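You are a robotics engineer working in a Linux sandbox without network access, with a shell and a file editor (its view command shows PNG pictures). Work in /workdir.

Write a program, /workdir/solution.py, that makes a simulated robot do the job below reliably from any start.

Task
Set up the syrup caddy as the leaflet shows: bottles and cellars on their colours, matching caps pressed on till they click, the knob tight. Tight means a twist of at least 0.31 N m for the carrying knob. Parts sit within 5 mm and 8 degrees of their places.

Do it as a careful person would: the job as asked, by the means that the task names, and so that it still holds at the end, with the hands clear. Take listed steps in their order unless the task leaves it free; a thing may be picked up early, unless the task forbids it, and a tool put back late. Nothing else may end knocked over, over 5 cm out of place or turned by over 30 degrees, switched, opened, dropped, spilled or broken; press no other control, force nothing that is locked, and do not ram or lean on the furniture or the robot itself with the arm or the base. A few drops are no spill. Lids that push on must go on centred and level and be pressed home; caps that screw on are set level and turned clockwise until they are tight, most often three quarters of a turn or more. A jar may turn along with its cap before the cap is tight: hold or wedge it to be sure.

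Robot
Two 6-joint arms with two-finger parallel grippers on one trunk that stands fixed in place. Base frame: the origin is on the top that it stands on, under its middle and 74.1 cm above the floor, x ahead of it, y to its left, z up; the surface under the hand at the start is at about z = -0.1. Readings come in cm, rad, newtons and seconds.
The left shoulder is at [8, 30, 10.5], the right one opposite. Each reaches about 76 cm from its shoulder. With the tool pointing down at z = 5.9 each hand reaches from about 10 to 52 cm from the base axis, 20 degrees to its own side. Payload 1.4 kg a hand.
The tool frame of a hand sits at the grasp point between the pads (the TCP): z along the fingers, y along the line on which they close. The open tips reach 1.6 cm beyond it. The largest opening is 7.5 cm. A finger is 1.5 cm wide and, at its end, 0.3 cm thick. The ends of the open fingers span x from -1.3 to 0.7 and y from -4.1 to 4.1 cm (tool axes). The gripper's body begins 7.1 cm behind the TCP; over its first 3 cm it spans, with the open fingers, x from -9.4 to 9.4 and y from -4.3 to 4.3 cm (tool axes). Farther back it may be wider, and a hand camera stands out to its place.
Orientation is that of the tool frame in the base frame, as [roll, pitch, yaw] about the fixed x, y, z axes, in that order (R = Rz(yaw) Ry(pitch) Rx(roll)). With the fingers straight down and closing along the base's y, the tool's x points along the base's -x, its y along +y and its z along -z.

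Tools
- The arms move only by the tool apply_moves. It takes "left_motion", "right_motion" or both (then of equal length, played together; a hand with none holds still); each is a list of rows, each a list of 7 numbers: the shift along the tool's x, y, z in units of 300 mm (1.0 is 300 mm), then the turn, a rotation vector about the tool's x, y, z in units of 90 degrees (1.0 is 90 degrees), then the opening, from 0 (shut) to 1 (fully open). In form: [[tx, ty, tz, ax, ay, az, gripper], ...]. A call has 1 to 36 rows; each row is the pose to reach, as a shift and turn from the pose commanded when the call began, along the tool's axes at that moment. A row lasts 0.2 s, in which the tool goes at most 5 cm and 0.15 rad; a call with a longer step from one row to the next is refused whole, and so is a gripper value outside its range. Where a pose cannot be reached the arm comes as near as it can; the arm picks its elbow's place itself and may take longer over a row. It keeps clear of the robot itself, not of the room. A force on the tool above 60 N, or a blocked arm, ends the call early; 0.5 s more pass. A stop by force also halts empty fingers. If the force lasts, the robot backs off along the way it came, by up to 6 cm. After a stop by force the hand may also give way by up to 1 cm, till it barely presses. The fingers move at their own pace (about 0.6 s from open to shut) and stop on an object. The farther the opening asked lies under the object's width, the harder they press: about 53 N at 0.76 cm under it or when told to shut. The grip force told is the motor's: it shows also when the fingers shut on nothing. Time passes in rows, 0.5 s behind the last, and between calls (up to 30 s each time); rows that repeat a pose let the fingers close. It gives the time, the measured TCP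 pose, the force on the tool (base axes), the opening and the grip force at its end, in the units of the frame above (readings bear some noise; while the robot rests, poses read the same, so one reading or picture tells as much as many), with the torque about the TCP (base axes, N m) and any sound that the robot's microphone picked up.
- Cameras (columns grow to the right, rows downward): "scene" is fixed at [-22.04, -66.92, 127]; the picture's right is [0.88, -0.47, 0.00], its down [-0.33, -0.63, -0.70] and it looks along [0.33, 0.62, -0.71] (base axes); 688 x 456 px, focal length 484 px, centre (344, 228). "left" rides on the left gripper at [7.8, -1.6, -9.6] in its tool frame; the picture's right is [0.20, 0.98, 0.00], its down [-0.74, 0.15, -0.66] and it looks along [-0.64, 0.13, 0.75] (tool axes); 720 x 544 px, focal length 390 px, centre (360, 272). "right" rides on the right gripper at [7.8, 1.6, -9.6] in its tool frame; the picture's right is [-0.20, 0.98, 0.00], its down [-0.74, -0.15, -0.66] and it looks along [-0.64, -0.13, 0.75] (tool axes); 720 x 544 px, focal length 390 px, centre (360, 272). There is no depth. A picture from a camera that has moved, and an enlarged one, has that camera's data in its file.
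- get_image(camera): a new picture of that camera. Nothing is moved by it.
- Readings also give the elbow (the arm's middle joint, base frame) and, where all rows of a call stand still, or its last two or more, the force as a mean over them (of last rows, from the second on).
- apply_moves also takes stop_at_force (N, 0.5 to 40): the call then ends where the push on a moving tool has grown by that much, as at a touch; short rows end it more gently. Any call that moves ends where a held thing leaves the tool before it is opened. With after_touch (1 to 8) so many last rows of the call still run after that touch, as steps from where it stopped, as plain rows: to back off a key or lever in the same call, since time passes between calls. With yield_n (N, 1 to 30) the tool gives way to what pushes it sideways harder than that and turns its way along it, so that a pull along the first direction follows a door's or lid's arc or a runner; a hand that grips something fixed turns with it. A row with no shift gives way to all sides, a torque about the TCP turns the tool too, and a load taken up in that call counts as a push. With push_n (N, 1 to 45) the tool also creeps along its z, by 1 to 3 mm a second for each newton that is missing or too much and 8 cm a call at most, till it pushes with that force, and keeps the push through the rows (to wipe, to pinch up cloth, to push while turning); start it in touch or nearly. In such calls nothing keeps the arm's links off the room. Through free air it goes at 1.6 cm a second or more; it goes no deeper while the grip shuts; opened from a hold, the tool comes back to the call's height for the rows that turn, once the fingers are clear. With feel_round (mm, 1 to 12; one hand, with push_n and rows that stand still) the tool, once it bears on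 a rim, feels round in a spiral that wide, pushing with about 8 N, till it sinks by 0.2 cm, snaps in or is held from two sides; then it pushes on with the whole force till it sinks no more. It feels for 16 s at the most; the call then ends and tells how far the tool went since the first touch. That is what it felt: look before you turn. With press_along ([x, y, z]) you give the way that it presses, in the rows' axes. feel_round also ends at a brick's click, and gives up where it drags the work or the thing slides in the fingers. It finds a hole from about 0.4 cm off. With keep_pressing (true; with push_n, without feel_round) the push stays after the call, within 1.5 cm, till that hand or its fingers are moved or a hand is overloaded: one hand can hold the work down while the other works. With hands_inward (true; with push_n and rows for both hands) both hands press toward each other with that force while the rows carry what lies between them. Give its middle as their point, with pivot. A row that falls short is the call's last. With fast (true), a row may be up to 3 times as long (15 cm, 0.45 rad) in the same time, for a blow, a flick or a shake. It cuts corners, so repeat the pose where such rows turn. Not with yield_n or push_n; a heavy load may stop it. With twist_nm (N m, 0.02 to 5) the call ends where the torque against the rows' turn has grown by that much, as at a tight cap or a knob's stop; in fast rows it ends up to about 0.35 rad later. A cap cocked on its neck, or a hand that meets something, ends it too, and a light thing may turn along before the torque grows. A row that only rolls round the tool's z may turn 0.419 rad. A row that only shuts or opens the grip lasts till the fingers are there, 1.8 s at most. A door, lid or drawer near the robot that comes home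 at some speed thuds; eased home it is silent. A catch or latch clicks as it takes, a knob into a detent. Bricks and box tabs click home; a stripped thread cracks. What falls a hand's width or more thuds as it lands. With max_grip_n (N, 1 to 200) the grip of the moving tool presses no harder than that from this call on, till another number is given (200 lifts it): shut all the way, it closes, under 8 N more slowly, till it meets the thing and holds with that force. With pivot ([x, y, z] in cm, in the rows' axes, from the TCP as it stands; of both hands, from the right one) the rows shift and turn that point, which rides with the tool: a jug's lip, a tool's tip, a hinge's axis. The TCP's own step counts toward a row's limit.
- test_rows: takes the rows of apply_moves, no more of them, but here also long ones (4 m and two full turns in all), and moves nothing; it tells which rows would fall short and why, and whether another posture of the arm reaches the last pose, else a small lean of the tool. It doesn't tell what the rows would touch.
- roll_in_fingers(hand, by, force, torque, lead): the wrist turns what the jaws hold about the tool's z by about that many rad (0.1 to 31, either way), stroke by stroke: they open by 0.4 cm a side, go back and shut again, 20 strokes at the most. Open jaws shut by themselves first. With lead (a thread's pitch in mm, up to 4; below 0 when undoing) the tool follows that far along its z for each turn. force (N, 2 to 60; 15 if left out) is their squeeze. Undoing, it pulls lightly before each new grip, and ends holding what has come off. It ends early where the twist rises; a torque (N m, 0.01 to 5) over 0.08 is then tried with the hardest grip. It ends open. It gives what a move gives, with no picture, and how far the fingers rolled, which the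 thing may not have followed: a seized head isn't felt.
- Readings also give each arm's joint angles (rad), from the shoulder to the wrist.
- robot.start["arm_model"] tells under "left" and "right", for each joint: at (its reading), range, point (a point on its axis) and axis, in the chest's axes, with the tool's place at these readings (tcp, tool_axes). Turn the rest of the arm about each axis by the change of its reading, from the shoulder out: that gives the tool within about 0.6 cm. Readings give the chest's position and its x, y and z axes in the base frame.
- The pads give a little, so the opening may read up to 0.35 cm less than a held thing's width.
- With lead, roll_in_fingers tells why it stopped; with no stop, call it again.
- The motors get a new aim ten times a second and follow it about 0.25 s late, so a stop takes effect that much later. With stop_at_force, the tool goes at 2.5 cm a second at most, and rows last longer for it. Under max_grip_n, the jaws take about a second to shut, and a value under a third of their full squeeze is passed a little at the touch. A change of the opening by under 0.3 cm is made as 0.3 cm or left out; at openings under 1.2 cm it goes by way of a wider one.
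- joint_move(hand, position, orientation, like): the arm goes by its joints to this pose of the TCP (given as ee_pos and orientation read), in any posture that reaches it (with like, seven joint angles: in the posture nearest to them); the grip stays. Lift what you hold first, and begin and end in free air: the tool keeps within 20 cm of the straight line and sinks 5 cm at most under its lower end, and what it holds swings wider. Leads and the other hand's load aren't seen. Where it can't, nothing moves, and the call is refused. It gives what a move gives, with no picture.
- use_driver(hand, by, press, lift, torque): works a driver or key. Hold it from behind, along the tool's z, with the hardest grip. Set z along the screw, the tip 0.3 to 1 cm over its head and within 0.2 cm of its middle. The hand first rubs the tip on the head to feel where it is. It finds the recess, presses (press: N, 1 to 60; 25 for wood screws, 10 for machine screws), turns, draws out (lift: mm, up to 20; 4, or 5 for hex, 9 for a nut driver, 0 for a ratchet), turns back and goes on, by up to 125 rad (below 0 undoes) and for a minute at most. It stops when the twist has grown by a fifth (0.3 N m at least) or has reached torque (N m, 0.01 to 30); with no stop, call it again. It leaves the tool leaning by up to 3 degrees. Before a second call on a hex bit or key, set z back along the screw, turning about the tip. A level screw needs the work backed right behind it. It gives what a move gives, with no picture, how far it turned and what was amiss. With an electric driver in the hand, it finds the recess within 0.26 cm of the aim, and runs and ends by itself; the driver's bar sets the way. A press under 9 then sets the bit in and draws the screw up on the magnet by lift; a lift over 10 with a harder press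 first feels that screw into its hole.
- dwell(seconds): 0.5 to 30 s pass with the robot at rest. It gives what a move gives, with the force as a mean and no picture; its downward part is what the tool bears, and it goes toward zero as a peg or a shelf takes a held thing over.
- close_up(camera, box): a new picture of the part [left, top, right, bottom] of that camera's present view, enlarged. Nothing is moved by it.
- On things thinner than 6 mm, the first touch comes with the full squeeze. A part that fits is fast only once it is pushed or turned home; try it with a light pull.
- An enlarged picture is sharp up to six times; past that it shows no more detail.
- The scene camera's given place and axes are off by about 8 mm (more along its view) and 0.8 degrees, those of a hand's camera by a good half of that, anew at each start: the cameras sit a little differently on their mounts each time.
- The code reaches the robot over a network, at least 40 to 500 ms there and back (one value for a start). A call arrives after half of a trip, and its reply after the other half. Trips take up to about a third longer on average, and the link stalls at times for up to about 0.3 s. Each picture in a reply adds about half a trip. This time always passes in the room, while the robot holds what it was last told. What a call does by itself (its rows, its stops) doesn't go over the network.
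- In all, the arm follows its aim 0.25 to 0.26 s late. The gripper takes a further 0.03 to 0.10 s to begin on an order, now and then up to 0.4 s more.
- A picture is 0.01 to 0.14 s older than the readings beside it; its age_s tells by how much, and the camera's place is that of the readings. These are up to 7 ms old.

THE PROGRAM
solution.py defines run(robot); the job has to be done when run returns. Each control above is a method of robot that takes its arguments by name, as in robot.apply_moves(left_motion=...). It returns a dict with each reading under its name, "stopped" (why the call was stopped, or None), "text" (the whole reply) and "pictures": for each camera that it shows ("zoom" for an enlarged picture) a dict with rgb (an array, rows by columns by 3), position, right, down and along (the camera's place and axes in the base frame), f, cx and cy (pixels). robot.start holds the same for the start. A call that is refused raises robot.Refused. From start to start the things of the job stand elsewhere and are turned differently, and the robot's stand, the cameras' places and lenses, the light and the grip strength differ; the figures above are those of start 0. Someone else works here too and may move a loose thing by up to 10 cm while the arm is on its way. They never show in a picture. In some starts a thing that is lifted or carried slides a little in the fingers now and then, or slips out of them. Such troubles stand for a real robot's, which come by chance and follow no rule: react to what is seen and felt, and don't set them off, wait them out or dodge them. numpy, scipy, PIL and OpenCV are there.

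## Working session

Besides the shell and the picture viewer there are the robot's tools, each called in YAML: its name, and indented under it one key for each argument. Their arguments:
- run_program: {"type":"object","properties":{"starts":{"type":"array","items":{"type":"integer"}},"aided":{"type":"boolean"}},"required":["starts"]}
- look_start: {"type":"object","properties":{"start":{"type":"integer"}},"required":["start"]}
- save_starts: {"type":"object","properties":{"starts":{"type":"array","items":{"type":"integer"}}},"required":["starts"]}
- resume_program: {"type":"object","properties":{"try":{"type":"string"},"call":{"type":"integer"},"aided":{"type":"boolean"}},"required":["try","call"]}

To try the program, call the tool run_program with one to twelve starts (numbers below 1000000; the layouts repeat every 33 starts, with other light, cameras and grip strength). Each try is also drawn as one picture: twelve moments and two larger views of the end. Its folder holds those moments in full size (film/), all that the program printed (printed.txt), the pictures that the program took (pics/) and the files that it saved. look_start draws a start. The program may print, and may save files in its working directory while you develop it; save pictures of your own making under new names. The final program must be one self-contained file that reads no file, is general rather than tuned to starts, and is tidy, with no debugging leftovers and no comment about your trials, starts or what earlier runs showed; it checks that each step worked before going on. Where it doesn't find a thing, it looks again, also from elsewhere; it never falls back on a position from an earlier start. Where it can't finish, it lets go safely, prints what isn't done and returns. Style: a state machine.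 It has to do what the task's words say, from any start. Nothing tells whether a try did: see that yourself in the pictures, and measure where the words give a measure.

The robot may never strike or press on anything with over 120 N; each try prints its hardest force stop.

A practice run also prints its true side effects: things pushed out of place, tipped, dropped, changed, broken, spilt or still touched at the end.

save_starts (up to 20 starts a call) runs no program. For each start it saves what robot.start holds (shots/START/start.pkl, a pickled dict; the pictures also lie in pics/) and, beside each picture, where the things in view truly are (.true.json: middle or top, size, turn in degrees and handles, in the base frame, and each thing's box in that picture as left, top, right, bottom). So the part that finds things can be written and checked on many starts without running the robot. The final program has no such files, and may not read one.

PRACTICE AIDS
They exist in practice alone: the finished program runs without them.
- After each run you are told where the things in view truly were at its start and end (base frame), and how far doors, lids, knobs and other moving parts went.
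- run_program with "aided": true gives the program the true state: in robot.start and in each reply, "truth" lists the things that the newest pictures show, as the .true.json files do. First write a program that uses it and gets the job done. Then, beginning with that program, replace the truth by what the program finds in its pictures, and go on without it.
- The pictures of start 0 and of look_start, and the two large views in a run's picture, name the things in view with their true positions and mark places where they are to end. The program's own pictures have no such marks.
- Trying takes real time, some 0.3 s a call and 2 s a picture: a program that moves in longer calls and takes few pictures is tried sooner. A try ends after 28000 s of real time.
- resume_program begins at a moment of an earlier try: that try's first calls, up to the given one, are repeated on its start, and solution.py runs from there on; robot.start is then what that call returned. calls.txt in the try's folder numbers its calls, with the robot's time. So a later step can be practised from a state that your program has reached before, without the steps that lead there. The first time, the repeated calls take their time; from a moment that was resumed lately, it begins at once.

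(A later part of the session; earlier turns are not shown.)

```bash
cd /workdir/dev; cat p7_job.py
```

```text
from p6_plan import *  # DEV


# ----------------------------------------------------------------- the job

class Job:
    """A state machine: each state is a method that returns the next state."""

    GRIP, HARDEST = 30.0, 200.0     # limits of the grip, N
    PATIENCE = 9                    # setbacks that one part may cause
    TABLE = np.array([(x, y, 4.5) for x in np.arange(10, 60, 3) for y in np.arange(-60, 57, 3)])

    def __init__(self, robot):
        self.robot, self.scene = robot, Scene(robot.start)
        self.arms = [Arm(robot, hand, self.scene.calibration.models[hand]) for hand in HANDS]
        self.planner = Planner(self.scene, self.arms, robot.start)
        self.calibrated = []                    # the arms whose errors are known
        self.shots = []                         # shots of the table that have yet to be searched
        self.step, self.grasp = None, None
        self.spot = None                        # where the part in hand can be set down
        self.target = None                      # the tool's pose with that part seated
        self.idle_twists = [0.08]               # what the twist reads while the knob turns freely
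        self.setbacks = collections.Counter()

    def work(self, state):
        while state:
            checkpoint(self, state.__name__)  # DEV
            if STOP in (state.__name__, self.step and self.step.name): return  # DEV
            try:
                state = state()
            except (Trouble, self.robot.Refused) as trouble:
                print("%s: %s" % (state.__name__, trouble))
                trace("TROUBLE", state.__name__, trouble, self.step and true_of(self.step.name))  # DEV
                self.setbacks[self.step] += 1
                if self.grasp and (self.setbacks[self.step] > 1 or not isinstance(trouble, Moved)):
                    self.planner.failed[self.step.name].append(self.grasp)
                state = self.recover if self.setbacks[self.step] < self.PATIENCE + 3 else self.report

    @property
    def thing(self):
        return self.scene.things[self.step.name]

    @property
    def arm(self):
        return self.grasp.arm

    def seat(self, step):
        return self.scene.things[step.mate].pose @ step.seat

    def sits(self, step, higher=0.0):
        """Whether a part is on its seat, or at most so much higher."""
        offset = inverse(self.seat(step)) @ self.scene.things[step.name].pose
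        miss = offset[:3, 3] - UP * np.clip(offset[2, 3], 0, higher)
        return np.linalg.norm(miss) < 0.45 and lean_of(offset) < 7 * DEG

    def undone(self):
        parts = [(step, self.scene.things[step.name]) for step in STEPS]
        return [step for step, thing in parts if not thing.placed or step.finish and not thing.fastened]

    def take_turn(self, arm):
        """Give the room to this arm."""
        for other in self.arms:
            if other is not arm or arm.astray:
                self.planner.park(other)
        return arm

    # ----- finding things

    def begin(self):
        """Raise the hands over all that stands on the table, and draw them back."""
        for arm in self.arms:
            raised = shift(*arm.chain.foot) @ turn(2, arm.aim[0]) @ shift(25, 0, 23) @ hand_turn(0, 25 * DEG)
            posture = arm.chain.solve(raised)
            arm.move([posture, posture * (0, 1, 1, 1, 1, 1)], 4.0)
            arm.restate_aim()
            self.planner.park(arm)
        return self.calibrate

    def scan(self, arm, centre, width, shots):
        """One more shot of the table round a point, of the part that the shots have shown least."""
        weights = np.exp(-0.5 * (((self.TABLE[:, :2] - centre) / width) ** 2).sum(1))
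        for shot in shots:
            weights *= 1 - 0.6 * self.planner.sight(arm, shot.camera()[None], self.TABLE, 27)[0]
        wanted = weights > 0.02 * weights.max()
        return self.planner.look(self.take_turn(arm), self.TABLE[wanted], weights[wanted], 27, shots[-3:])

    def view(self, arm, thing, pose, distance, earlier):
        """A shot of a thing at this pose (of the sign, a shot of its face), from another side than the earlier ones."""
        points = apply(pose, np.vstack(thing.shape.edges)[::3, :3])
        normal = pose[:3, 1] if thing.name == "sign" else UP
        return self.planner.look(self.take_turn(arm), points, np.ones(len(points)), distance, earlier, normal)

    def views(self, thing, pose, distance):
        """Such shots from three sides."""
        shots = []
        for _ in range(3):
            shots.append(self.view(self.scout(pose[:2, 3]), thing, pose, distance, shots))
            self.scene.observe(shots[-1])
        return shots

    def calibrate(self):
        """An arm finds the caddy's base and views it from several sides, which shows the arm's errors."""
        caddy, arm = self.scene.caddy, self.arms[len(self.calibrated)]
        shots, sighted = [], 0
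        while sighted < 5:
            if len(shots) > 14:
                raise Trouble("the caddy's base was not found")
            if caddy.mark and (sighted == len(shots) or len(shots) % 2):
                shots.append(self.view(arm, caddy, caddy.pose, 26, shots))
            else:
                shots.append(self.scan(arm, caddy.pose[:2, 3] if caddy.mark else (30, 0), (8, 11), shots))
            sighted += self.scene.sight_caddy(shots[-1])
        tray = []
        for _ in range(5):
            tray.append(self.scan(arm, caddy.pose[:2, 3] + (7, 25 * np.sign(arm.chain.foot[1])), (10, 8), tray))
        self.shots += shots + tray
        self.calibrated.append(arm)
        return self.survey if self.calibrated == self.arms else self.calibrate

    def scout(self, centre):
        """The arm that is best placed to look at a point: a near one, with an empty hand."""
        return min(self.arms, key=lambda arm: np.linalg.norm(arm.chain.foot[:2] - centre) + 45 * bool(arm.load))

    def look_round(self, centre, width):
        for _ in range(3):
            self.shots.append(self.scan(self.scout(centre), centre, width, self.shots))
            self.scene.observe(self.shots[-1])

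    def haunt(self, thing, afield):
        """Where to look for a thing: where it was last, or else where the others of its tray have stood."""
        if thing.last_seen is not None and not afield:
            return tuple(thing.last_seen[:2, 3])
        company = [other.pose[:2, 3] for other in self.scene.resting() if other.rim == thing.rim]
        return tuple(np.mean(self.planner.footprints.get(thing.rim) or company or [self.scene.caddy.pose[:2, 3]], 0))

    def search_seats(self):
        """A part that got lost on its way may have fallen onto its seat, or be caught above it."""
        for step in STEPS:
            thing, mate = self.scene.things[step.name], self.scene.things[step.mate]
            if thing in self.scene.missing() and thing.last_seen is not None and mate.placed:
                self.scene.find_over(thing, self.seat(step), step.mouth, self.shots)
                thing.placed = bool(thing.mark) and self.sits(step, (step.mouth - 0.1) * bool(step.finish))
                thing.fastened = thing.fastened and (not thing.mark or self.sits(step))

    def search_fallen(self, thing, radius):
        """A part may have toppled: look closely at what seems to be it. Or it may have been caught on the caddy."""
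        scene, centre = self.scene, self.haunt(thing, False)
        poses = scene.toppled_poses(thing, self.shots, centre, radius)
        if poses:
            scene.confirm(thing, poses, self.views(thing, poses[0], 19))
        if not thing.mark and not scene.adrift and np.linalg.norm(scene.caddy.pose[:2, 3] - centre) < radius:
            shots = self.views(scene.caddy, shift(z=4) @ scene.caddy.pose, 24)
            scene.confirm(thing, scene.caught_poses(thing, shots), shots)

    def search(self):
        """Search the shots for all that is not known; look again, and farther afield, for the rest."""
        scene = self.scene
        for shot in self.shots:
            if not shot.sightings:
                scene.observe(shot)
        for radius, width in ((0, 6), (14, 9), (20, 13), (30, 20), (30, None)):
            if self.shots and scene.adrift:
                scene.find_assembly(self.shots)
            if self.shots:
                scene.search_table(scene.missing(), self.shots)
            if self.shots and not scene.adrift:
                self.search_seats()
            for thing in scene.missing():
                if thing.last_seen is not None or radius >= 20:
                    self.search_fallen(thing, radius)
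            centres = {self.haunt(thing, radius == 20) for thing in scene.missing()}
            centres |= {tuple(scene.caddy.pose[:2, 3])} if scene.adrift else set()
            if not centres or width is None:
                break
            for centre in centres:
                self.look_round(centre, width)
        self.shots = []
        for thing in scene.things.values():  # DEV
            if thing.last_seen is not None or not self.step: trace("  at", thing.name, thing.mark and np.r_[thing.pose[:3, 3], yaw_of(thing.pose) / DEG], true_of(thing.name))  # DEV
        self.planner.fence()
        if scene.adrift:
            raise Trouble("the caddy was not found again")

    def survey(self):
        self.search()
        if self.step and self.step not in self.undone():
            return self.check
        return self.carrying() if self.grasp and self.arm.load else self.next_step

    # ----- moving a part to its seat

    def next_step(self):
        """Keep to the leaflet's order; among parts of one kind, take the one that has caused the least trouble."""
        kinds = itertools.groupby(self.undone(), key=lambda step: step.name.split()[-1])
        self.step, self.grasp = next((min(steps, key=self.setbacks.__getitem__) for _, steps in kinds), None), None
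        return self.pick if self.step else self.finish

    def holds(self):
        """Whether the fingers are on the part. One that is carried may have slid to where it is narrower."""
        least = max(self.grasp.width - (0.8 if self.arm.load else 0.4), 0.12)
        return least < self.arm.width() < self.grasp.width + 0.2

    def aim_at_part(self):
        """Look at the part to be taken and, in the first tries, at all round it; gives its pose."""
        shot = self.arm.shoot()
        fits = self.scene.observe(shot, [self.thing] if self.setbacks[self.step] > 2 else None)
        trace("hover", self.thing in fits and (fits[self.thing].seen, float(fits[self.thing].quality)), small_vector(shot.slip))  # DEV
        if not self.scene.review(fits, self.thing):
            raise Moved("things are not where they were")
        return shot.correction() @ self.thing.pose

    def pick(self):
        """Look at the part from above, take it and lift it."""
        thing = self.thing
        if not thing.mark:
            raise Trouble("the %s was not found" % thing.name)
        grasp = self.grasp = self.planner.plan(self.step, thing)
        trace("grasp", grasp.note, grasp.relay is not None and grasp.relay[:2, 3])  # DEV
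        arm = self.take_turn(grasp.arm)
        arm.opening = grasp.width + SLACK
        T = thing.pose @ grasp.taking
        heights = np.linspace(max(grasp.clear, 13 - T[2, 3]), grasp.clear, 8)
        postures = arm.model.joints_for(shift(z=heights) @ T)
        k = np.argmax(np.r_[arm.model.room(postures[:-1]) > 0.03, True])
        self.planner.travel(arm, postures[k])
        pose, height = self.aim_at_part(), heights[k]
        if height > grasp.clear + 1.5:
            arm.move(arm.line(pose @ grasp.taking, height, grasp.clear), 1.5)
            pose, height = self.aim_at_part(), grasp.clear
        T = pose @ grasp.taking
        arm.move(arm.line(T, height, 0), 1.5)
        arm.settle(T, PAD, 0.2, 2)
        arm.news = ""
        arm.grip(grasp.width, self.GRIP)
        trace("gripped", arm.width(), grasp.width, arm.reply[arm.hand + "_grasp_force"], arm.miss(T, PAD))  # DEV
        if not self.holds():
            thing.lose(pose)
            raise Trouble("the fingers did not get the %s" % thing.name)
        if thing.placed:
            self.target = shift(z=self.seat(self.step)[2, 3] - thing.pose[2, 3]) @ T
            return self.fastening()
        thing.mark, thing.held = None, True
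        centred = shift(y=-apply(inverse(arm.tool()) @ T, PAD)[1])
        arm.load, arm.load_pose = thing, centred @ inverse(arm.tool()) @ pose
        self.spot = pose if grasp.relay is None else grasp.relay @ grasp.setting @ inverse(grasp.taking)
        stop = self.planner.rise(arm, 11, 2.0)
        if stop:
            raise Trouble(stop)
        return self.carrying()

    def carrying(self):
        return self.line_up if self.grasp.relay is None else self.set_down

    def aim_at_seat(self):
        """Look at the part in the fingers and at its seat; gives the tool's pose with the part seated."""
        arm, thing = self.arm, self.thing
        shot = arm.shoot()
        fit = self.scene.find_load(shot, thing, arm.load_pose)
        if not self.holds() or fit and fit.quality < 0.25:
            raise Trouble("the %s does not sit in the fingers as it should" % thing.name)
        if fit:
            arm.load_pose = arm.model.eye() @ fit.pose
        in_view = inverse(arm.model.eye()) @ arm.load_pose
        if not self.scene.review(self.scene.follow(shot, [(thing.shape, in_view, 0.1)])):
            raise Moved("the caddy is not where it was")
        arm.load_pose = arm.model.eye() @ in_view
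        return shot.correction() @ self.seated_tool()

    def seated_tool(self):
        """The tool's pose with the part seated. If the arm can no longer take it, the part has to be taken anew."""
        arm, grasp = self.arm, self.grasp
        T = self.seat(self.step) @ grasp.setting @ inverse(grasp.taking) @ inverse(arm.load_pose)
        if arm.model.room(arm.line(T, self.step.mouth + HOVER, grasp.slide)).min() < -0.015:
            grasp.relay = self.spot
            raise Trouble("the %s cannot reach its seat as it is held" % self.step.name)
        return T

    def line_up(self):
        """Carry the part over its seat and bring it in line by sight."""
        arm, hover = self.arm, shift(z=self.step.mouth + HOVER)
        self.take_turn(arm)
        self.planner.travel(arm, arm.model.joints_for(hover @ self.seated_tool()))
        self.target = self.aim_at_seat()
        arm.settle(hover @ self.target, arm.load_pose[:3, 3], 0.1, 2)
        self.target = self.aim_at_seat()
        return self.insert

    def passes(self, T, point):
        """Lower the part at this pose, deeper if that leaves doubt; whether this point of it gets through the gate."""
        arm, gate, lag = self.arm, self.step.gate, self.arm.lag()
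        before = arm.miss(T, point)  # DEV
        arm.move(arm.line(T, gate + 0.35, gate - 0.6) + lag, 0.25)
        trace("peck", (T - self.target)[:2, 3], before - UP * gate, arm.miss(T, point) - UP * gate, arm.force())  # DEV
        depth = gate - arm.miss(T, point)[2]
        if depth < -0.4:
            raise Trouble("the %s comes down on something" % self.step.name)
        if gate < 2 or not 0.2 < depth < 0.5:
            return depth > 0.3
        arm.move(arm.line(T, gate - 0.6, gate - 1.1) + lag, 0.25)
        trace("deeper", depth, gate - arm.miss(T, point)[2], arm.force())  # DEV
        return gate - arm.miss(T, point)[2] > depth + 0.25

    def dab(self, seated, point):
        """Dab the part down lightly, along a spiral if need be, till this point of it has passed the gate.

        Gives the shift on the level at which it did, and by how much the joints trail their aim there."""
        arm, step = self.arm, self.step
        for k in range(8 + 6 * min(self.setbacks[step], 3)):
            aside = shift(*0.8 * step.play * np.sqrt(k) * np.array([np.cos(2.4 * k), np.sin(2.4 * k)]))
            T = aside @ seated
            arm.settle(shift(z=step.gate + 0.35) @ T, point, step.play / 2, 3)
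            if self.passes(T, point):
                return aside, arm.aim - arm.model.joints_for(shift(z=step.gate - 0.6) @ T)
        raise Trouble("the %s does not go in" % step.name)

    def corner_first(self):
        """Put one corner of the sign into the slot, slide it to the slot's end and stand the sign upright there."""
        arm, step, half_width = self.arm, self.step, self.thing.shape.high[0]

        def leaning(side, lean, inward):
            corner = self.target @ arm.load_pose @ shift(x=side * half_width)
            return corner @ shift(x=-side * inward) @ turn(1, side * lean) @ inverse(corner) @ self.target

        def ease(side):
            q = arm.line(leaning(side, SIGN_LEAN, 0.0), step.gate + 1, step.gate - 0.6)
            return min(self.planner.clearance(arm, q, self.grasp.width).min(), 20 * arm.model.room(q).min())

        side = max((-1, 1), key=ease)
        trace("corner", side, ease(1), ease(-1))  # DEV
        aside, lag = self.dab(leaning(side, SIGN_LEAN, 0.5), apply(arm.load_pose, (side * half_width, 0, 0)))
        poses = leaning(side, SIGN_LEAN * np.array([1, 0.5, 0, 0]), np.array([-0.45, -0.45, -0.45, 0]))
        arm.move(arm.model.joints_for(shift(z=step.gate - 0.6) @ aside @ poses) + lag, 0.4)
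        trace("stood", arm.miss(self.target, arm.load_pose[:3, 3]) - UP * step.gate, arm.force())  # DEV
        return aside, lag

    def seek_spot(self, foot, lag):
        """The plate has play on the post: keep to the side of its hole that is nearest to the spot on the base.

        Gives the height that the part has got down to, and by how much the joints trail their aim there."""
        arm, step = self.arm, self.step
        to_spot = (self.scene.caddy.pose @ step.seat - self.seat(step))[:2, 3]
        trace("to spot", to_spot)  # DEV
        if step.mate != "guide plate" or np.linalg.norm(to_spot) < 0.12:
            return step.gate - 0.6, lag
        self.target = shift(*np.clip(to_spot, -0.2, 0.2)) @ self.target
        arm.move(arm.line(self.target, step.gate - 0.6, 0.5) + lag, 0.8)
        arm.settle(shift(z=0.5) @ self.target, foot, 0.06, 2)
        trace("at spot", arm.miss(self.target, foot), arm.force())  # DEV
        return 0.5, arm.lag()

    def insert(self):
        """Get the part through its gate and lower it."""
        arm, step, foot = self.arm, self.step, self.arm.load_pose[:3, 3]
        aside, lag = self.corner_first() if step.name == "sign" else self.dab(self.target, foot)
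        self.target = aside @ self.target
        height, lag = self.seek_spot(foot, lag)
        arm.move(arm.line(self.target, height, self.grasp.slide) + lag, 0.8)
        trace("down", self.grasp.slide, arm.miss(self.target, foot), arm.force())  # DEV
        height = max(arm.miss(self.target, foot)[2], 0.0)
        if height > min(self.grasp.slide + 1.8, step.gate - 0.6) and not step.finish:
            raise Trouble("the %s jams on its way in" % step.name)
        self.thing.rests_at(shift(z=height * bool(step.finish)) @ self.seat(step), 2 * step.play, 2, (0.05, 0.5))
        self.thing.placed, self.thing.fastened, arm.load = True, False, None
        return self.fastening()

    def fastening(self):
        return {"screw": self.screw, "press": self.press, None: self.release}[self.step.finish]

    def arc(self, start, end, height):
        """The joint angles that turn the knob clockwise between two angles, so far over its seat."""
        axis = shift(*apply(self.target, PAD))
        turns = turn(2, -np.linspace(start, end, 9))
        return self.arm.model.joints_for(shift(z=height) @ axis @ turns @ inverse(axis) @ self.target)

    def slacken(self, height):
        """Stop twisting and pressing the knob; gives the angle that the hand has got to."""
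        angle = -yaw_of(self.arm.tool() @ inverse(self.target))
        self.arm.move(self.arc(angle, angle, height), 1.0)
        return angle

    def centre_on_knob(self):
        """The caddy may creep while the knob is turned: keep the axis of the strokes on the knob."""
        shot, knob = self.arm.shoot(), self.thing
        fit = self.scene.match(shot, knob, knob.pose, spread((0.5, 0.5, 0.15), 0.7), 1.0)
        if fit and fit.quality > Scene.GOOD:
            place = apply(shot.camera() @ fit.pose @ self.grasp.taking, PAD)[:2]
            trace("centre", fit.seen, float(fit.quality), place - apply(self.target, PAD)[:2], place - apply(self.arm.tool(), PAD)[:2], (shot.camera() @ fit.pose - knob.pose)[2, 3], true_of("caddy"))  # DEV
            self.target = shift(*place - apply(self.target, PAD)[:2]) @ self.target
            self.scene.unsettle(motion=shift(*place - knob.pose[:2, 3]))
        else: trace("centre failed", fit and (fit.seen, fit.quality))  # DEV

    def regrip(self, angle, height, look=True):
        """Let go of the knob, turn the hand back from this angle and take hold again with the hardest grip."""
        self.arm.open(self.grasp.width + SLACK)
        self.arm.move(self.arc(angle, 0, height), 4.0)
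        if look:
            self.centre_on_knob()
            self.arm.move(self.arc(0, 0, height), 1.0)
        self.arm.grip(self.grasp.width, self.HARDEST)
        if not self.holds():
            self.scene.adrift = True
            raise Trouble("the fingers did not get the knob")

    def twist(self):
        """The twist on the knob, without what the joints' friction adds to it."""
        return self.arm.twist() - np.median(self.idle_twists)

    def screw(self):
        """Run the knob down its thread, stroke by stroke, and feel for the moment when it bears on the spacer."""
        arm, knob = self.arm, self.thing
        height = knob.pose[2, 3] - self.seat(self.step)[2, 3]
        arm.grip(self.grasp.width, self.HARDEST)
        for stroke in range(48):
            angles, push = (np.linspace(0, STROKE, 2), 2.0) if height > 0.22 else (np.linspace(0, STROKE, 5), 5.0)
            for start, end in zip(angles, angles[1:]):
                arm.move(arm.pressing(self.arc(start, end, height), push), 3.5)
                trace("stroke", self.twist() < 0.17, height, arm.miss(self.target, PAD), arm.twist(), arm.force(), arm.width())  # DEV
                if self.twist() > 0.17:
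                    self.regrip(self.slacken(height), height)
                    return self.tighten
                self.idle_twists.append(arm.twist())
            height = max(height - THREAD_PITCH * STROKE / (2 * np.pi), 0.0)
            knob.rests_at(shift(z=height) @ self.seat(self.step), 0.1, 1.5, (0.1, 0.7))
            self.regrip(self.slacken(height), height, look=stroke % 3 == 0)
        raise Trouble("the knob does not get tight")

    def wrench(self, height, push):
        """Turn the knob on in small steps, pressing it down so hard; gives the twist that it took."""
        arm, twists, angles = self.arm, [0.0], np.linspace(0, STROKE, 21)
        for start, end in zip(angles, angles[1:]):
            arm.move(arm.pressing(self.arc(start, end, height), push), 0.5)
            twists.append(self.twist())
            trace("tighten", end / DEG, twists[-1], arm.miss(self.target, PAD), arm.force(), arm.lag()[3:] / DEG, arm.width())  # DEV
            stalls = len(twists) > 6 and sum(twists[-3:]) < sum(twists[-6:-3]) + 0.15
            slides = arm.miss(self.target, PAD)[2] < height - 0.6 - 0.022 * push
            if np.mean(twists[-2:]) > TIGHT + 0.18 or stalls or slides:
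                break
        return np.convolve(twists, (0.5, 0.5)).max()

    def tighten(self):
        """Tighten the knob. If the caddy turns along with it, press the caddy harder onto the table."""
        height, best = self.thing.pose[2, 3] - self.seat(self.step)[2, 3], 0.0
        for push in (13, 25, 37, 3):
            best = max(best, self.wrench(height, push))
            angle = self.slacken(height)
            if best > TIGHT + 0.15:
                break
            self.regrip(angle, height)
            if best < 0.12:
                return self.screw
        self.scene.adrift = True
        if best < TIGHT + 0.07:
            raise Trouble("the knob took only %.2f N m" % best)
        print("The knob is tight: %.2f N m." % best)
        self.thing.fastened = True
        return self.release

    def bear_down(self, T):
        """Press straight down at this pose, harder and harder; True once the cap has clicked."""
        arm, posture = self.arm, self.arm.model.joints_for(T)
        for force in (12, 20, 27, 34, 42, 49):
            stop = arm.play(arm.rows(arm.pressing([posture], force), 0.5))
            trace("press", force, arm.miss(T, PAD), small_vector(arm.tool() @ inverse(T))[3:] / DEG, arm.force(), arm.width())  # DEV
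            if arm.clicked():
                break
            if stop:
                raise Trouble(stop)
        arm.play(arm.rows([posture], 1.0))
        return arm.clicked()

    def press(self):
        """Press the cap home as it is held or, if the pads slide, with the fingertips on its top."""
        arm, cap = self.arm, self.thing
        arm.grip(self.grasp.width, self.HARDEST)
        cap.fastened = self.bear_down(self.target)
        if not cap.fastened:
            on_top = shift(z=1.75 - apply(self.grasp.taking, PAD)[2]) @ self.target @ shift(z=PAD[2] - FINGER[0][0])
            arm.open(self.grasp.width + SLACK)
            arm.move(arm.line(on_top, 0.8, 0.8), 1.0)
            arm.open(2.2)
            arm.settle(shift(z=0.3) @ on_top, PAD, 0.1, 2)
            cap.fastened = self.bear_down(on_top)
            self.planner.rise(arm, 0.8)
        if not cap.fastened:
            cap.placed = self.setbacks[self.step] % 2 == 0  # by turns: press it again, or take it off and start anew
            raise Trouble("the %s did not click" % cap.name)
        cap.rests_at(self.seat(self.step), 0.1, 1.5, (0.1, 0.7))
        return self.release

    def let_go(self):
        arm = self.arm
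        arm.open(self.grasp.width + SLACK)
        over_post = np.linalg.norm((arm.tool() - self.scene.caddy.pose)[:2, 3]) < 2.5
        self.planner.rise(arm, max(self.grasp.clear, POST_TOP + 4.5 - arm.tool()[2, 3] if over_post else 0))

    def release(self):
        self.let_go()
        self.scene.unsettle()
        if self.scene.adrift:
            self.search()
        return self.check

    def check(self):
        """See that the part sits on its seat, from another side if need be. The sign has to show its face."""
        arm = self.arm if self.grasp else self.scout(self.thing.pose[:2, 3])
        thing, shots, qualities = self.thing, [arm.shoot()], []
        while True:
            fits = self.scene.follow(shots[-1])
            offset = inverse(self.seat(self.step)) @ thing.pose  # DEV
            trace("check", thing in fits and (fits[thing].seen, float(fits[thing].quality), len(fits[thing].paint)), offset[:3, 3], lean_of(offset) / DEG, true_of(thing.name), true_of("caddy"))  # DEV
            if not self.scene.review(fits):
                thing.lose(thing.pose)
                raise Moved("the caddy is not where it was")
            if thing in fits and (thing.name != "sign" or len(fits[thing].paint) >= 3):
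                qualities.append(fits[thing].quality)
            shown = qualities and (max(qualities) > Scene.GOOD or len(shots) > 3 and np.median(qualities) > Scene.FAIR)
            if shown and self.sits(self.step):
                return self.next_step
            if len(shots) == 5:
                thing.lose(thing.pose)
                self.shots = shots
                raise Trouble("the %s is not on its seat" % thing.name)
            shots.append(self.view(arm, thing, thing.pose, 16, shots))

    # ----- setbacks and the end

    def set_down(self):
        """Stand the part in the fingers on a free spot."""
        arm, spot = self.take_turn(self.arm), self.spot if self.grasp.relay is None else self.grasp.relay
        spot, T = self.planner.landing(self.grasp, spot, self.spot @ inverse(arm.load_pose))
        self.planner.travel(arm, arm.line(T, 3, 0)[0])
        arm.move(arm.line(T, 3, -0.2), 0.6)
        self.thing.rests_at(spot, 0.5, 3, (0.15, 1.0))
        self.let_go()
        return self.next_step if self.setbacks[self.step] < self.PATIENCE else self.finish

    def recover(self):
        """Get the hand clear, see whether it still holds its part, and go on from there."""
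        weary = self.setbacks[self.step] >= self.PATIENCE
        if self.grasp:
            arm = self.arm
            if arm.load and (arm.dropped() or not self.holds()):
                arm.load.lose(arm.tool() @ arm.load_pose)
                arm.load = None
            if arm.load:
                self.planner.rise(arm, max(POST_TOP + 4.5 - (arm.tool() @ arm.load_pose)[2, 3], 1.0))
            else:
                self.let_go()
                self.grasp = None
        if self.grasp and (weary or self.setbacks[self.step] % 3 == 0):
            return self.set_down
        if weary:
            return self.finish
        self.scene.adrift |= bool(self.grasp) and self.setbacks[self.step] % 3 == 2
        return self.survey if self.calibrated == self.arms else self.calibrate

    def finish(self):
        """Take the hands away."""
        self.grasp = None
        for arm in self.arms:
            self.planner.park(arm)
        return self.report

    def report(self):
        for step in self.undone():
            state = "is not fastened" if self.scene.things[step.name].placed else "is not in its place"
            print("Not done: the %s %s." % (step.name, state))
        if not self.undone():
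            print("The caddy is set up.")


def run(robot):
    job = Job(robot)
    job.work(job.begin)
```

```bash
cd /workdir/dev; cat p6_plan.py
```

```text
from p5_arm import *  # DEV


# ---------------------------------------------------------------- planning

class Step:
    """One part of the leaflet: its seat in the frame of the part that takes it, and how it gets there."""

    def __init__(self, name, mate, seat, gates, play, grips, slide=0.0, finish=None):
        self.name, self.mate, self.seat = name, mate, shift(*seat)
        # The heights over the seat at which it meets its mate, and at which it has only so much play.
        self.mouth, self.gate, self.play = gates[0] - seat[2], gates[-1] - seat[2], play
        self.grips = grips      # height and width of each way to hold it, and the side if that matters
        self.slide = slide      # how far it may slide down the post by itself
        self.finish = finish    # how it is fastened on its seat: "screw" or "press"


POST = (POST_TOP, POST_SHOULDER)
SYRUPS = ("green", "blue", "red", "yellow")
STEPS = [
    Step("short spacer", "caddy", (0, 0, 0), POST, 0.06, [(1.6, 2.6), (2.1, 2.6)], slide=7.0),
    Step("guide plate", "caddy", (0, 0, SHORT_SPACER), POST, 0.04, [(2.0, 2.6)], slide=4.0),
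    *[Step(colour + " cellar", "guide plate", (*SPOTS[colour], -SHORT_SPACER), [PLATE_THICKNESS], 0.12,
           [(4.9, 3.0), (6.6, 2.85)]) for colour in ("black", "white")],
    Step("long spacer", "caddy", (0, 0, SHORT_SPACER + PLATE_HUB), POST, 0.06, [(4.5, 2.6)], slide=2.0),
    Step("knob", "caddy", (0, 0, KNOB_SEAT), [POST_TOP], 0.06, [(2.7, 3.6)], finish="screw"),
    *[Step(colour + " bottle", "guide plate", (*SPOTS[colour], -SHORT_SPACER), [PLATE_THICKNESS, -0.1], 0.1,
           [(6.0, 4.6), (9.1, 2.95)]) for colour in SYRUPS],
    *[Step(colour + " cap", colour + " bottle", (0, 0, CAP_SEAT), [BOTTLE_HEIGHT], 0.08,
           [(1.2, 3.8), (1.6, 3.8)], finish="press") for colour in SYRUPS],
    Step("sign", "caddy", (0, SLOT_Y, 0), [SLOT_TOP], 0.08, [(6.2, 0.4, 0), (6.9, 0.4, 0), (6.2, 6.0, 90)]),
]

HOVER = 1.0         # how far over its first gate a part is lined up
SLACK = 1.5         # how much wider than a part the fingers open
STROKE = 60 * DEG   # how far the knob is turned with one grip
SIGN_LEAN = 7 * DEG
WRIST_MOTOR = np.array([-6.6, 0.0, 0.0])    # how far it stands out from the wrist's centre
CAMERA_BACK = np.array([1.2, 0.0, -3.4])    # how far the camera reaches back from its lens


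def grip_pose(height, yaw, tilt, short):
    """The tool in the frame of a thing that it holds at this height, with the pads so far short of its axis."""
    return turn(2, yaw) @ shift(x=-short * np.sign(tilt), z=height) @ hand_turn(0, tilt) @ shift(*-PAD)


class Grasp:
    """How an arm takes a part and sets it in: the tool's poses in the part's frame and in its seat's."""

    def __init__(self, score, arm=None, width=None, taking=None, setting=None, clear=None, slide=None):
        self.score, self.arm, self.width, self.taking, self.setting = score, arm, width, taking, setting
        self.clear = clear      # the rise that takes the open fingers clear of the part
        self.slide = slide      # the height over the seat at which the fingers have to let go
        self.relay = None       # where the part is to be set down on the way, for another grasp
        self.tried = []         # where it was to be set down before


def capsule(a, b, radius):
    """An obstacle round a stretch: the corners of its box, and a function for the distance from it."""
    return np.minimum(a, b) - radius, np.maximum(a, b) + radius, lambda points: from_stretch(points, a, b) - radius


def column(pose, radius, top):
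    """The room round a pose where a thing may be. It counts as a narrow gap, so that an arm can get out of it."""
    def distance(points):
        away = np.maximum(np.linalg.norm(points[:, :2] - pose[:2, 3], axis=1) - radius, points[:, 2] - top)
        return np.maximum(away, 0.94 + 0.06 * away)

    return np.r_[pose[:2, 3] - radius, 0], np.r_[pose[:2, 3] + radius, top], distance


def outside(edges, points):
    """How far the points lie outside a convex outline on the table."""
    return (points[:, :2] @ edges[:, :2].T + edges[:, 2]).max(1)


def body(shape, pose):
    """A shape as an obstacle."""
    corners = apply(pose, shape.corners)
    return corners.min(0), corners.max(0), lambda points: shape.distance(apply(inverse(pose), points))


class Planner:
    """Finds postures and paths that keep clear of the things, the other arm and what stands round them."""

    FAR = 4.0       # clearances beyond this are all alike

    def __init__(self, scene, arms, start):
        self.scene, self.arms = scene, arms
        self.random = np.random.default_rng(0)
        self.views = {arm: View(start["pictures"][arm.hand]) for arm in arms}
        # Until the table is surveyed the hands stay high and near: planes, with the allowed side positive.
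        self.walls = np.array([(0, 0, 1, -16.5), (-1, 0, 0, 42), (0, -1, 0, 46), (0, 1, 0, 48)], float)
        self.footprints = collections.defaultdict(list)     # where things have stood, by the rim of their tray
        self.stands = collections.defaultdict(list)         # the poses in which round parts stood there
        self.trays, self.bare = {}, []                      # the trays' outlines; other points of the ground
        self.yard = None                                    # the outline round the arms' feet and all the things
        self.parked = {}                                    # the posture in which each arm waits
        self.barred = {arm: [] for arm in arms}             # postures at which an arm was stopped on its way
        self.failed = collections.defaultdict(list)         # for each step, the grasps that ran into trouble

    def fence(self):
        """Keep to the room over the things: the leaflet stands behind them, and anything may lie beside them."""
        for thing in self.scene.resting():
            corners = apply(thing.pose, thing.shape.corners)
            strayed = not thing.placed and (thing.pose[2, 3] < TRAY_FLOOR / 2 or thing.toppled())
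            propped = thing.pose[2, 3] > thing.rest + 0.6 or lean_of(thing.pose) > 7 * DEG
            rim = None if thing.placed or strayed or propped else thing.rim
            self.footprints[rim].extend(corners[:, :2])
            if strayed:
                self.bare.append(np.r_[corners[:, :2].mean(0), corners[:, 2].min()])
            elif rim and not thing.shape.symmetry and not self.trays:
                self.stands[rim].append(upright(thing.pose, TRAY_FLOOR))
        everything = np.vstack(list(self.footprints.values()))
        edges = ConvexHull(everything).equations
        behind = [np.r_[-x, -y, 0.36, 2.5 - offset] / 1.06 for x, y, offset in edges if x > 0.8]
        self.walls = np.array(behind + [(0, -1, 0, max(46, everything[:, 1].max() + 14)),
                                        (0, 1, 0, max(48, 16 - everything[:, 1].min()))])
        self.trays = {rim: ConvexHull(points).equations for rim, points in self.footprints.items() if rim}
        self.yard = ConvexHull(np.vstack([everything] + [arm.chain.foot[:2] for arm in self.arms])).equations

    def ground(self, points):
        """How high the ground may be: a tray's floor among its things, its rim round them, cloths farther out."""
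        if self.yard is None:
            return 0.0
        heights = [np.interp(outside(edges, points), (0.1, 0.4, 5, 12), (TRAY_FLOOR, rim, rim, 5))
                   for rim, edges in self.trays.items()]
        heights += [np.interp(np.hypot(*(points - spot).T[:2]), (5, 13), (spot[2], 5)) for spot in self.bare]
        return np.min(heights + [np.interp(outside(self.yard, points), (0, 7), (max(TRAY_RIMS), 5))], 0)

    def obstacles(self, ignore):
        """The walls, the ground and the things; a thing that is not where it was may be anywhere near there."""
        far = np.full(3, 999)
        found = [(-far, far, lambda points: (self.walls[:, :3] @ points.T + self.walls[:, 3:]).min(0)),
                 (-far, np.r_[far[:2], 3], lambda points: points[:, 2] - self.ground(points) + 0.6)]
        found += [body(thing.shape, thing.pose) for thing in self.scene.resting() if thing is not ignore]
        found += [column(thing.last_seen, 10 + thing.shape.high[0], thing.shape.high[2] + 1.5)
                  for thing in self.scene.missing() if thing.last_seen is not None]
        return found + [column(thing.pose, 10 + thing.shape.high[0], thing.shape.high[2] + thing.pose[2, 3])
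                        for thing in self.scene.assembly() if self.scene.adrift]

    def robot_parts(self, arm, parked):
        """The trunk, the arms' feet and the other arm, each with the berth that the robot gives it."""
        found = [capsule((0, 0, 0), (-20, 0, 50), 5.3), capsule((0, 0, 0), (0, 0, 0), 7.3)]
        for other in self.arms:
            foot = other.chain.foot
            found += [capsule(foot + (0, -9, 0.3), foot + (0, 9, 0.3), 5.1),
                      capsule(foot, foot + 9 * UP, 5.0 if other is arm else 7.0)]
            if other is not arm:
                *joints, tool = other.chain.frames(self.parked[other] if parked else other.aim)
                at = [frame[:3, 3] for frame in joints] + list(apply(tool, [(-3.5, 0, -6), (8.6, 0, -10.5)]))
                found += [capsule(at[0], at[1], 10.5), capsule(at[1], at[2], 10.0), capsule(at[2], at[3], 8.0),
                          capsule(at[3], at[5], 5.5), capsule(at[4], at[4], 11.0),
                          capsule(at[3], apply(joints[3], WRIST_MOTOR), 7.0)]
        return found

    def hand(self, arm, opening, spacing):
        """Spheres (x, y, z, radius) in the tool frame that cover the hand with its motor, camera and load."""
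        skin = hand_shape(round(opening or max(arm.width(), arm.opening), 1)).skin(spacing)
        if arm.load and not opening:
            skin = np.vstack([skin, apply(arm.load_pose, arm.load.shape.skin(spacing))])
        camera = apply(arm.model.mount, (0, 0, -1.1))
        return np.vstack([np.linspace((-4.4, 0, -10, 2.9), (-4.4, 0, -17.5, 2.9), 4), np.r_[camera, 1.9],
                          np.linspace((-1.5, 0, -12, 1), np.r_[camera, 1], 6), np.c_[skin, np.zeros(len(skin))]])

    def gaps(self, frames, hand, obstacles):
        """The least gaps between the obstacles and the forearm, wrist and hand."""
        elbow, pitch, centre = (frame[:, :3, 3] for frame in frames[1:4])
        points = np.hstack([apply(frames[4], hand[:, :3]), np.linspace(pitch, elbow, 6, False, axis=1),
                            np.linspace(centre, pitch, 2, False, axis=1),
                            apply(frames[3], [WRIST_MOTOR / 2, WRIST_MOTOR])])
        radii, gaps = np.r_[hand[:, 3], np.full(10, 3.8)], np.full(len(points), self.FAR)
        planar = points.swapaxes(1, 2).copy()
        lows, highs = planar - (radii + self.FAR), planar + (radii + self.FAR)
        low, high = lows.min(2), highs.max(2)
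        for lowest, highest, distance in obstacles:
            poses = np.flatnonzero(((low < highest) & (high > lowest)).all(1))
            near = ((lows[poses] < highest[:, None]) & (highs[poses] > lowest[:, None])).all(1)
            if near.any():
                away = np.full(near.shape, np.inf)
                away[near] = distance(points[poses][near])
                gaps[poses] = np.minimum(gaps[poses], (away - radii).min(1))
        return gaps

    def own_gaps(self, arm, q, opening=None):
        """The least gaps to the robot itself, which goes by its readings. The wrist cannot pass over the foot."""
        frames, hand = arm.chain.frames(q), self.hand(arm, opening, 3.0)
        upper_arm = from_stretch(apply(frames[4], hand[:, :3]), frames[0][:, None, :3, 3], frames[1][:, None, :3, 3])
        shoulder = np.linalg.norm(apply(frames[4], arm.model.mount[:3, 3] + CAMERA_BACK) - frames[0][:, :3, 3], axis=1)
        ahead = (turn(2, -q[:, 0]) @ shift(*-arm.chain.foot) @ frames[3])[:, 0, 3]
        return np.min([self.gaps(frames, hand, self.robot_parts(arm, parked=bool(opening))),
                       (upper_arm - hand[:, 3]).min(1) - 4.4, shoulder - 5.7, ahead]
                      + [0.25 * joint_distance(q, barred) for barred in self.barred[arm]], 0)

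    def clearance(self, arm, q, opening=None, ignore=None):
        """The least gap round the arm at each of these joint angles.

        With an opening given, it is for a later time, when the hand is empty and the other arm is parked."""
        hand, obstacles = self.hand(arm, opening, 1.1), self.obstacles(ignore)
        gaps = [np.minimum(self.gaps(arm.model.frames(batch), hand, obstacles), self.own_gaps(arm, batch, opening))
                for batch in np.array_split(np.reshape(q, (-1, 6)), np.size(q) // 900 + 1)]
        return np.concatenate(gaps).reshape(np.shape(q)[:-1])

    def rise(self, arm, height, pace=1.5):
        """Go straight up, as far as the joints and the robot's body allow; gives the reason if it was stopped."""
        path = arm.line(arm.model.tool(arm.aim), 0, height)
        path = path + arm.aim - path[0]
        room = np.c_[arm.model.room(path), self.own_gaps(arm, path) - 0.5]
        allowed = np.cumprod((room[1:] > np.minimum(room[0], 0)).all(1)).sum()
        return arm.play(arm.rows(path[:allowed + 1], pace))

    def route(self, arm, goal):
        """Joint angles from the arm's aim to the goal, or None. Free ways branch out from both ends till two meet."""
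        ends = np.array([arm.aim, goal])
        least = self.clearance(arm, ends)
        least = np.minimum(0.8 * least, least - 0.1)

        def advance(way, q):
            """The way, carried on straight towards q for as long as it keeps its berth, which narrows at the ends."""
            leg = np.linspace(way[-1], q, int(joint_distance(way[-1], q) / 1.5) + 2)[1:]
            for part in np.array_split(leg, len(leg) // 10 + 1):
                needed = (least + 0.02 * berth ** 2 * joint_distance(part[:, None], ends)).min(1)
                free = self.clearance(arm, part) >= np.minimum(needed, berth)
                way = np.vstack([way, part[:np.cumprod(free).sum()]])
                if not free.all():
                    break
            return way

        def branch(ways, q):
            stem = ways[joint_distance(np.array([way[-1] for way in ways]), q).argmin()]
            way = advance(stem, q)
            ways += [way] if len(way) > len(stem) else []
            return way

        trees, lifts = [[q[None]] for q in ends], [list(arm.line(arm.model.tool(q), 16, 4)[::4]) + [q] for q in ends]
        for k, berth in enumerate(np.repeat((2.2, 1.6, 1.0), (200, 400, 1200))):
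            ways, lift = trees[k % 2], lifts[k % 2]
            near = ways[self.random.integers(len(ways))][-1] + self.random.normal(0, 8, 6) / JOINT_LEVERS
            own = branch(ways, arm.chain.within(lift.pop() if lift else near, 0.08))
            other = branch(trees[1 - k % 2], own[-1])
            if (other[-1] == own[-1]).all():
                break
        else:
            return None
        path = np.vstack([own, other[-2::-1]])[::-1 if k % 2 else 1]
        for shares in [(0, 1), *np.sort(self.random.uniform(-0.2, 1.2, (min(3 * k, 80), 2)).clip(0, 1))]:
            a, b = np.round(np.multiply(shares, len(path) - 1)).astype(int)
            shortcut = advance(path[:a + 1], path[b])
            if (shortcut[-1] == path[b]).all():
                path = np.vstack([shortcut, path[b + 1:]])
        return path[1:]

    def try_travel(self, arm, goal):
        """Go to the goal if there is a way. An arm that is stopped backs off, and shuns that posture from then on."""
        start, path = arm.aim, self.route(arm, goal)
        if path is None:
            return False
        gaps = ndimage.minimum_filter1d(self.clearance(arm, path), 3)
        stop = arm.play(arm.rows(path, np.clip(1.3 * gaps, 1.0, 4.0)))
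        if stop and not (arm.load and arm.dropped()):
            self.barred[arm].append(arm.aim)
            self.scene.adrift |= bool(self.trays and arm.reply["stopped"])
            gone = joint_distance(path, arm.aim).argmin()
            arm.play(arm.rows(np.vstack([start, path[:gone]])[:-6:-1], 1.0))
        if stop:
            raise Trouble(stop)
        if np.abs(arm.lag()).max() > arm.FREE_LAG:
            trace("LAGS", arm.lag() / DEG)  # DEV
            arm.restate_aim()
            arm.move([goal], 1.0)
        return True

    def travel(self, arm, goal):
        if arm.chain.room(goal) < -0.02 or not self.try_travel(arm, goal):
            raise Trouble("there is no free way for the %s arm" % arm.hand)

    def park(self, arm):
        """Draw the arm back and swing it out of the other one's way."""
        outward = np.sign(arm.chain.foot[1]) * np.linspace(50, -20, 8) * DEG
        poses = shift(*arm.chain.foot) @ turn(2, outward) @ shift(19, 0, 23) @ hand_turn(0, 25 * DEG)
        postures = arm.chain.solve(poses)
        self.parked[arm] = postures[np.minimum(self.clearance(arm, postures), 2.5).argmax()]
        if np.abs(self.parked[arm] - arm.aim).max() > 0.1:
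            self.travel(arm, self.parked[arm])
        if arm.astray:
            arm.restate_aim()

    def sight(self, arm, cameras, points, distance, normal=UP):
        """How well each camera pose shows each point of a surface, as far as the hand leaves the view free."""
        view, local = self.views[arm], apply(inverse(cameras), points)
        free = view.free((hand_shape(round(arm.width(), 1)), inverse(arm.model.eye()), 0.4))
        uv = np.clip(view.project(local), 0, view.size - 1).astype(int)
        shown = free[uv[..., 1], uv[..., 0]] * view.inside(uv, 15)
        away = np.linalg.norm(local, axis=-1)
        steep = np.abs((cameras[:, None, :3, 3] - points) @ normal) / away
        return shown * np.minimum(distance / away, 1) ** 2 * np.clip(steep / 0.7, 0, 1) ** 2

    def look(self, arm, points, weights, distance, earlier, normal=UP):
        """Take a shot of as much of the points as can be, from another side than the earlier shots."""
        postures = self.random.uniform((-1.9, -1.2, 0.5, 0.6, -1.0, -1.9), (1.9, 1.0, 2.6, 1.45, 1.0, 1.9), (90000, 6))
        tools = arm.chain.forward(postures + arm.model.errors[:6])
        within = ((tools[:, :, 3] @ self.walls.T).min(1) > 3.5) & (np.abs(tools[:, 2, 3] - 19) < 11)
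        postures, cameras = postures[within], tools[within] @ arm.model.mount
        merit = 1 - 0.0012 * joint_distance(postures, arm.aim)
        for shot in earlier:
            apart = (cameras - shot.camera()) ** 2
            merit *= 1 - 0.35 * (np.exp(-apart[:, :, 3].sum(1) / 200) + np.exp(-apart[:, :, :3].sum((1, 2)) / 2))
        some = points[self.random.choice(len(points), 24, p=weights / weights.sum())]
        order = np.argsort(-merit * self.sight(arm, cameras, some, distance, normal).sum(1))[:300]
        order = order[(self.clearance(arm, postures[order]) > 2.2) & (arm.model.room(postures[order]) > 0.03)][:25]
        cameras = arm.model.tool(postures[order]) @ arm.model.eye()
        scores = [merit[k] * (sight * self.scene.unhidden(camera[:3, 3], points)) @ weights
                  for k, camera, sight in zip(order, cameras, self.sight(arm, cameras, points, distance, normal))]
        for k in np.argsort(scores)[::-1][:3]:
            if scores[k] > 0 and self.try_travel(arm, postures[order[k]]):
                return arm.shoot()
        raise Trouble("the %s hand's camera cannot get a view" % arm.hand)

    def rate(self, arm, poses, heights, opening, thing):
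        """How well the open hand can stand at each height over each pose."""
        q = arm.model.joints_for(shift(z=heights) @ poses[..., None, :, :])
        joints = arm.model.read_and_true(q)
        room, fold = arm.chain.room(joints).min(0), joints[..., 2].min(0) + arm.chain.bend
        gaps, usable = np.full(room.shape, -9.0), room.min(-1) > 0.02
        if usable.any():
            gaps[usable] = self.clearance(arm, q[usable], opening, thing)
        return (np.interp(gaps, (-9, 0.2, 0.3, 0.7, 1.5), (-99, -10, -2, -0.4, 0)) + 3 * np.minimum(room - 0.12, 0)
                + np.interp(fold, (0.22, 0.3, 0.42, 0.9), (-1.5, -0.85, -0.34, 0)) - np.abs(q[..., 4:]) @ (0.3, 0.04))

    def firmness(self, arm, poses, opening):
        """How well the soft arm can press down at each pose, for which it has to aim far beyond it."""
        q, score = arm.model.joints_for(poses).reshape(-1, 6), 0
        for force in (20, 32, 45):
            aims = arm.pressing(q, force)
            spare = np.min([self.own_gaps(arm, aims, opening) / 20, arm.chain.room(aims) + 0.04,
                            arm.MOST_LAG - np.abs(aims - q).max(1)], 0)
            score += np.interp(spare, (0.0, 0.06), (-1.3, 0))
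        return score.reshape(poses.shape[:-2])

    def screened(self, arm, poses, point):
        """How much the things on the caddy stand between the hand's camera, at each pose, and a point."""
        cameras = apply(poses, arm.model.mount[:3, 3])[..., None, :]
        sight = point + np.linspace(0.15, 0.8, 8)[:, None] * (cameras - point)
        gaps = [thing.shape.distance(apply(inverse(thing.pose), sight)) for thing in self.scene.assembly()]
        return np.interp(np.min(gaps, (0, -1)), (0, 1.5), (0.8, 0))

    def grasp(self, step, thing, seat):
        """The best way to take a thing and set it on this seat."""
        best = Grasp(-99)
        tilts, short, rock = np.arange(-40, 54, 4) * DEG, 0.0, 0.0
        awkward = np.interp(tilts / DEG, (-40, -12, -4, 10, 52), (3.0, 1.5, 0.25, 0.0, 0.75))
        if thing.toppled():     # a flat part is taken with the very tips; a round one rocks upright by itself
            tilts = np.outer((-1, 1), np.arange(-27, 29, 5) * DEG + (lean_of(thing.pose) + lean_of(seat)) / 2).ravel()
            short, awkward = max(1.0 - thing.shape.high[1], 0), 0 * tilts
            rock = np.sign(tilts) * 10 * DEG * seat[2, 2] * (not thing.shape.symmetry)
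        symmetry = 2 * np.pi if thing.placed else thing.shape.symmetry
        for (rank, (height, width, *side)), arm in itertools.product(enumerate(step.grips), self.arms):
            if best.score > -0.5 * rank:
                break
            yaws = (side[0] + np.array([0, 180]) if side else np.arange(0, 360, 7.5)) * DEG
            grips = grip_pose(height, yaws, tilts[:, None], short)
            sets = grip_pose(height, yaws, (tilts - rock)[:, None], short)
            clear = thing.shape.high[2] - height + 2.0
            heights = np.linspace(0, step.mouth + HOVER, int(step.mouth / 1.5) + 3)
            taking = self.rate(arm, thing.pose @ grips, np.linspace(0, clear, 4), width + SLACK, thing).min(-1)
            taking -= 20 * np.maximum(np.abs((thing.pose @ grips)[..., 2, 1]) - 0.12, 0)    # the pads close level
            if taking.max() < max(best.score, -9):
                continue
            setting = self.rate(arm, seat @ sets, heights, width + SLACK, thing)
            setting = np.minimum.accumulate(setting[..., ::-1], -1)[..., ::-1] - 0.08 * heights
            setting = setting[..., heights <= step.slide]
            slides, setting = heights[setting.argmax(-1)], setting.max(-1)
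            if step.finish == "screw":
                setting = np.min([np.roll(setting, k, 1) for k in range(round(STROKE / yaws[1]) + 1)], 0)
            if step.finish == "press":
                setting += self.firmness(arm, seat @ grips, width) * (1.0 if thing.placed else 0.3)
            if step.seat[:2, 3].any() and not thing.placed:
                lined_up = shift(z=heights[-1]) @ seat
                setting -= self.screened(arm, lined_up @ grips, apply(lined_up, thing.shape.middle))
            for failed in self.failed[step.name]:
                taking -= 0.7 * (failed.arm is arm) * np.exp(-((grips - failed.taking) ** 2).sum((2, 3)) / 0.4)
                setting -= 0.7 * (failed.arm is arm) * np.exp(-((grips - failed.setting) ** 2).sum((2, 3)) / 0.4)
            scores = taking[:, :, None] + setting[:, None, :] - awkward[:, None, None] - 0.5 * rank
            if symmetry:
                scores -= 99 * (np.abs(wrap(yaws[:, None] - yaws, symmetry)) > 0.01)
            t, a, b = np.unravel_index(scores.argmax(), scores.shape)
            if scores[t, a, b] > best.score:
                best = Grasp(scores[t, a, b], arm, width, grips[t, a], sets[t, b], clear, slides[t, b])
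                best.note = '%s rank %d score %.2f tilt %d take %.2f set %.2f slide %.1f' % (arm.hand, rank, best.score, round(tilts[t] / DEG), taking[t, a], setting[t, b], slides[t, b])  # DEV
        return best

    def fits(self, thing, pose):
        """Whether a part has room at this pose, on its tray's floor or on the bare table well away from the trays."""
        corners = apply(pose, thing.shape.skin(1.1))
        away = {rim: outside(edges, corners) for rim, edges in self.trays.items()}
        level = away[thing.rim].max() < 0.3 if corners[:, 2].min() > TRAY_FLOOR / 2 else np.min([*away.values()]) > 6
        return level and all(other.shape.distance(apply(inverse(other.pose), corners)).min() > 1.2
                             for other in self.scene.resting() if other is not thing)

    def free_spots(self, thing):
        """Places to stand a part: where others stood on its tray, and on the table in front of the caddy."""
        table = np.array(list(itertools.product(np.arange(17, 45, 3), np.arange(-40, 41, 4), [0.0])))
        away = np.min([outside(edges, table) for edges in self.trays.values()], 0)
        merit = np.minimum(away, 12) - 0.4 * np.linalg.norm(table - self.scene.caddy.pose[:3, 3] + (15, 0, 0), axis=1)
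        spots = [shift(*table[k]) for k in np.argsort(-merit) if outside(self.yard, table[[k]]) < 0]
        spots = list(itertools.islice((spot for spot in spots if self.fits(thing, spot)), 4))
        self.bare += [spot[:3, 3] for spot in spots]
        return [pose for pose in self.stands[thing.rim] if self.fits(thing, pose)] + spots

    def landing(self, grasp, spot, tool):
        """A spot for the part in the fingers, with the tool's pose for it: these, unless they are hard to get to."""
        arm, thing = grasp.arm, grasp.arm.load
        corners = apply(spot, thing.shape.corners)
        turns = turn(2, np.arange(0, 360, 15) * DEG) @ shift(*-corners[:, :2].mean(0), -corners[:, 2].min())
        motions = [place @ turned for place in self.free_spots(thing) for turned in turns]
        motions = np.array([np.eye(4)] + [motion for motion in motions if self.fits(thing, motion @ spot)])
        scores = self.rate(arm, motions @ tool, np.arange(4.0), grasp.width + SLACK, thing).min(-1)
        scores[0] += 3
        for tried in grasp.tried:
            scores -= 5 * (np.linalg.norm((motions @ spot - tried)[:, :2, 3], axis=1) < 2)
        motion = motions[scores.argmax()]
        trace("landing", scores.argmax(), scores.max(), scores[0], (motion @ spot)[:3, 3])  # DEV
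        grasp.tried.append(motion @ spot)
        return motion @ spot, motion @ tool

    def relay(self, step, thing, spot):
        """The best way to take a thing and set it down at this pose."""
        if not self.fits(thing, spot):
            return Grasp(-99)
        grips = step.grips[-1:] if thing.shape.symmetry else step.grips
        if thing.toppled():
            grips = grips[:1] + [(height, *grips[0][1:]) for height in np.arange(grips[0][0] - 1.5, 1.4, -1.5)]
        grasp = self.grasp(Step(step.name, None, (0, 0, 0), [1.0], 0.0, grips), thing, spot)
        grasp.relay = spot
        return grasp

    def ways(self, thing):
        """The poses by which a part may go on, None being its seat. A round one that has toppled is first stood up."""
        flat, toppled = bool(thing.shape.symmetry), thing.toppled()
        if flat or not toppled:
            yield [None]
        if thing.placed or flat and not toppled:
            return
        spots, turns = self.free_spots(thing), turn(2, np.arange(0, 180 if flat else 1, 22.5) * DEG)
        for spot, turned in itertools.product(spots, turns):
            yield [spot @ turned] if toppled else [spot, None]
        for spot, yaw, turned in itertools.product(spots if toppled else [], (270, 225, 315, 180, 0), turns[::2]):
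            yield [spot @ turn(2, yaw * DEG) @ thing.lying(), spot @ turned]

    def plan(self, step, thing):
        """The first grasp of a good way for a part. If there is none, the part has to be looked for anew."""
        seat = thing.pose if thing.placed else self.scene.things[step.mate].pose @ step.seat
        best, mark = Grasp(-7), thing.mark
        for stops in self.ways(thing):
            grasps = []
            for stop in stops:
                grasps.append(self.grasp(step, thing, seat) if stop is None else self.relay(step, thing, stop))
                grasps[0].score = min(grasps[0].score, grasps[-1].score - 1.5 * (len(stops) - 1))
                if stop is None or grasps[0].score < best.score:
                    break
                thing.rests_at(stop, 0.1, 1)
            best, thing.mark = max(best, grasps[0], key=lambda grasp: grasp.score), mark
            if best.score > -3:
                break
        if not best.arm:
            thing.lose(thing.pose)
            raise Trouble("no hand can take the %s to its place" % thing.name)
        return best
```

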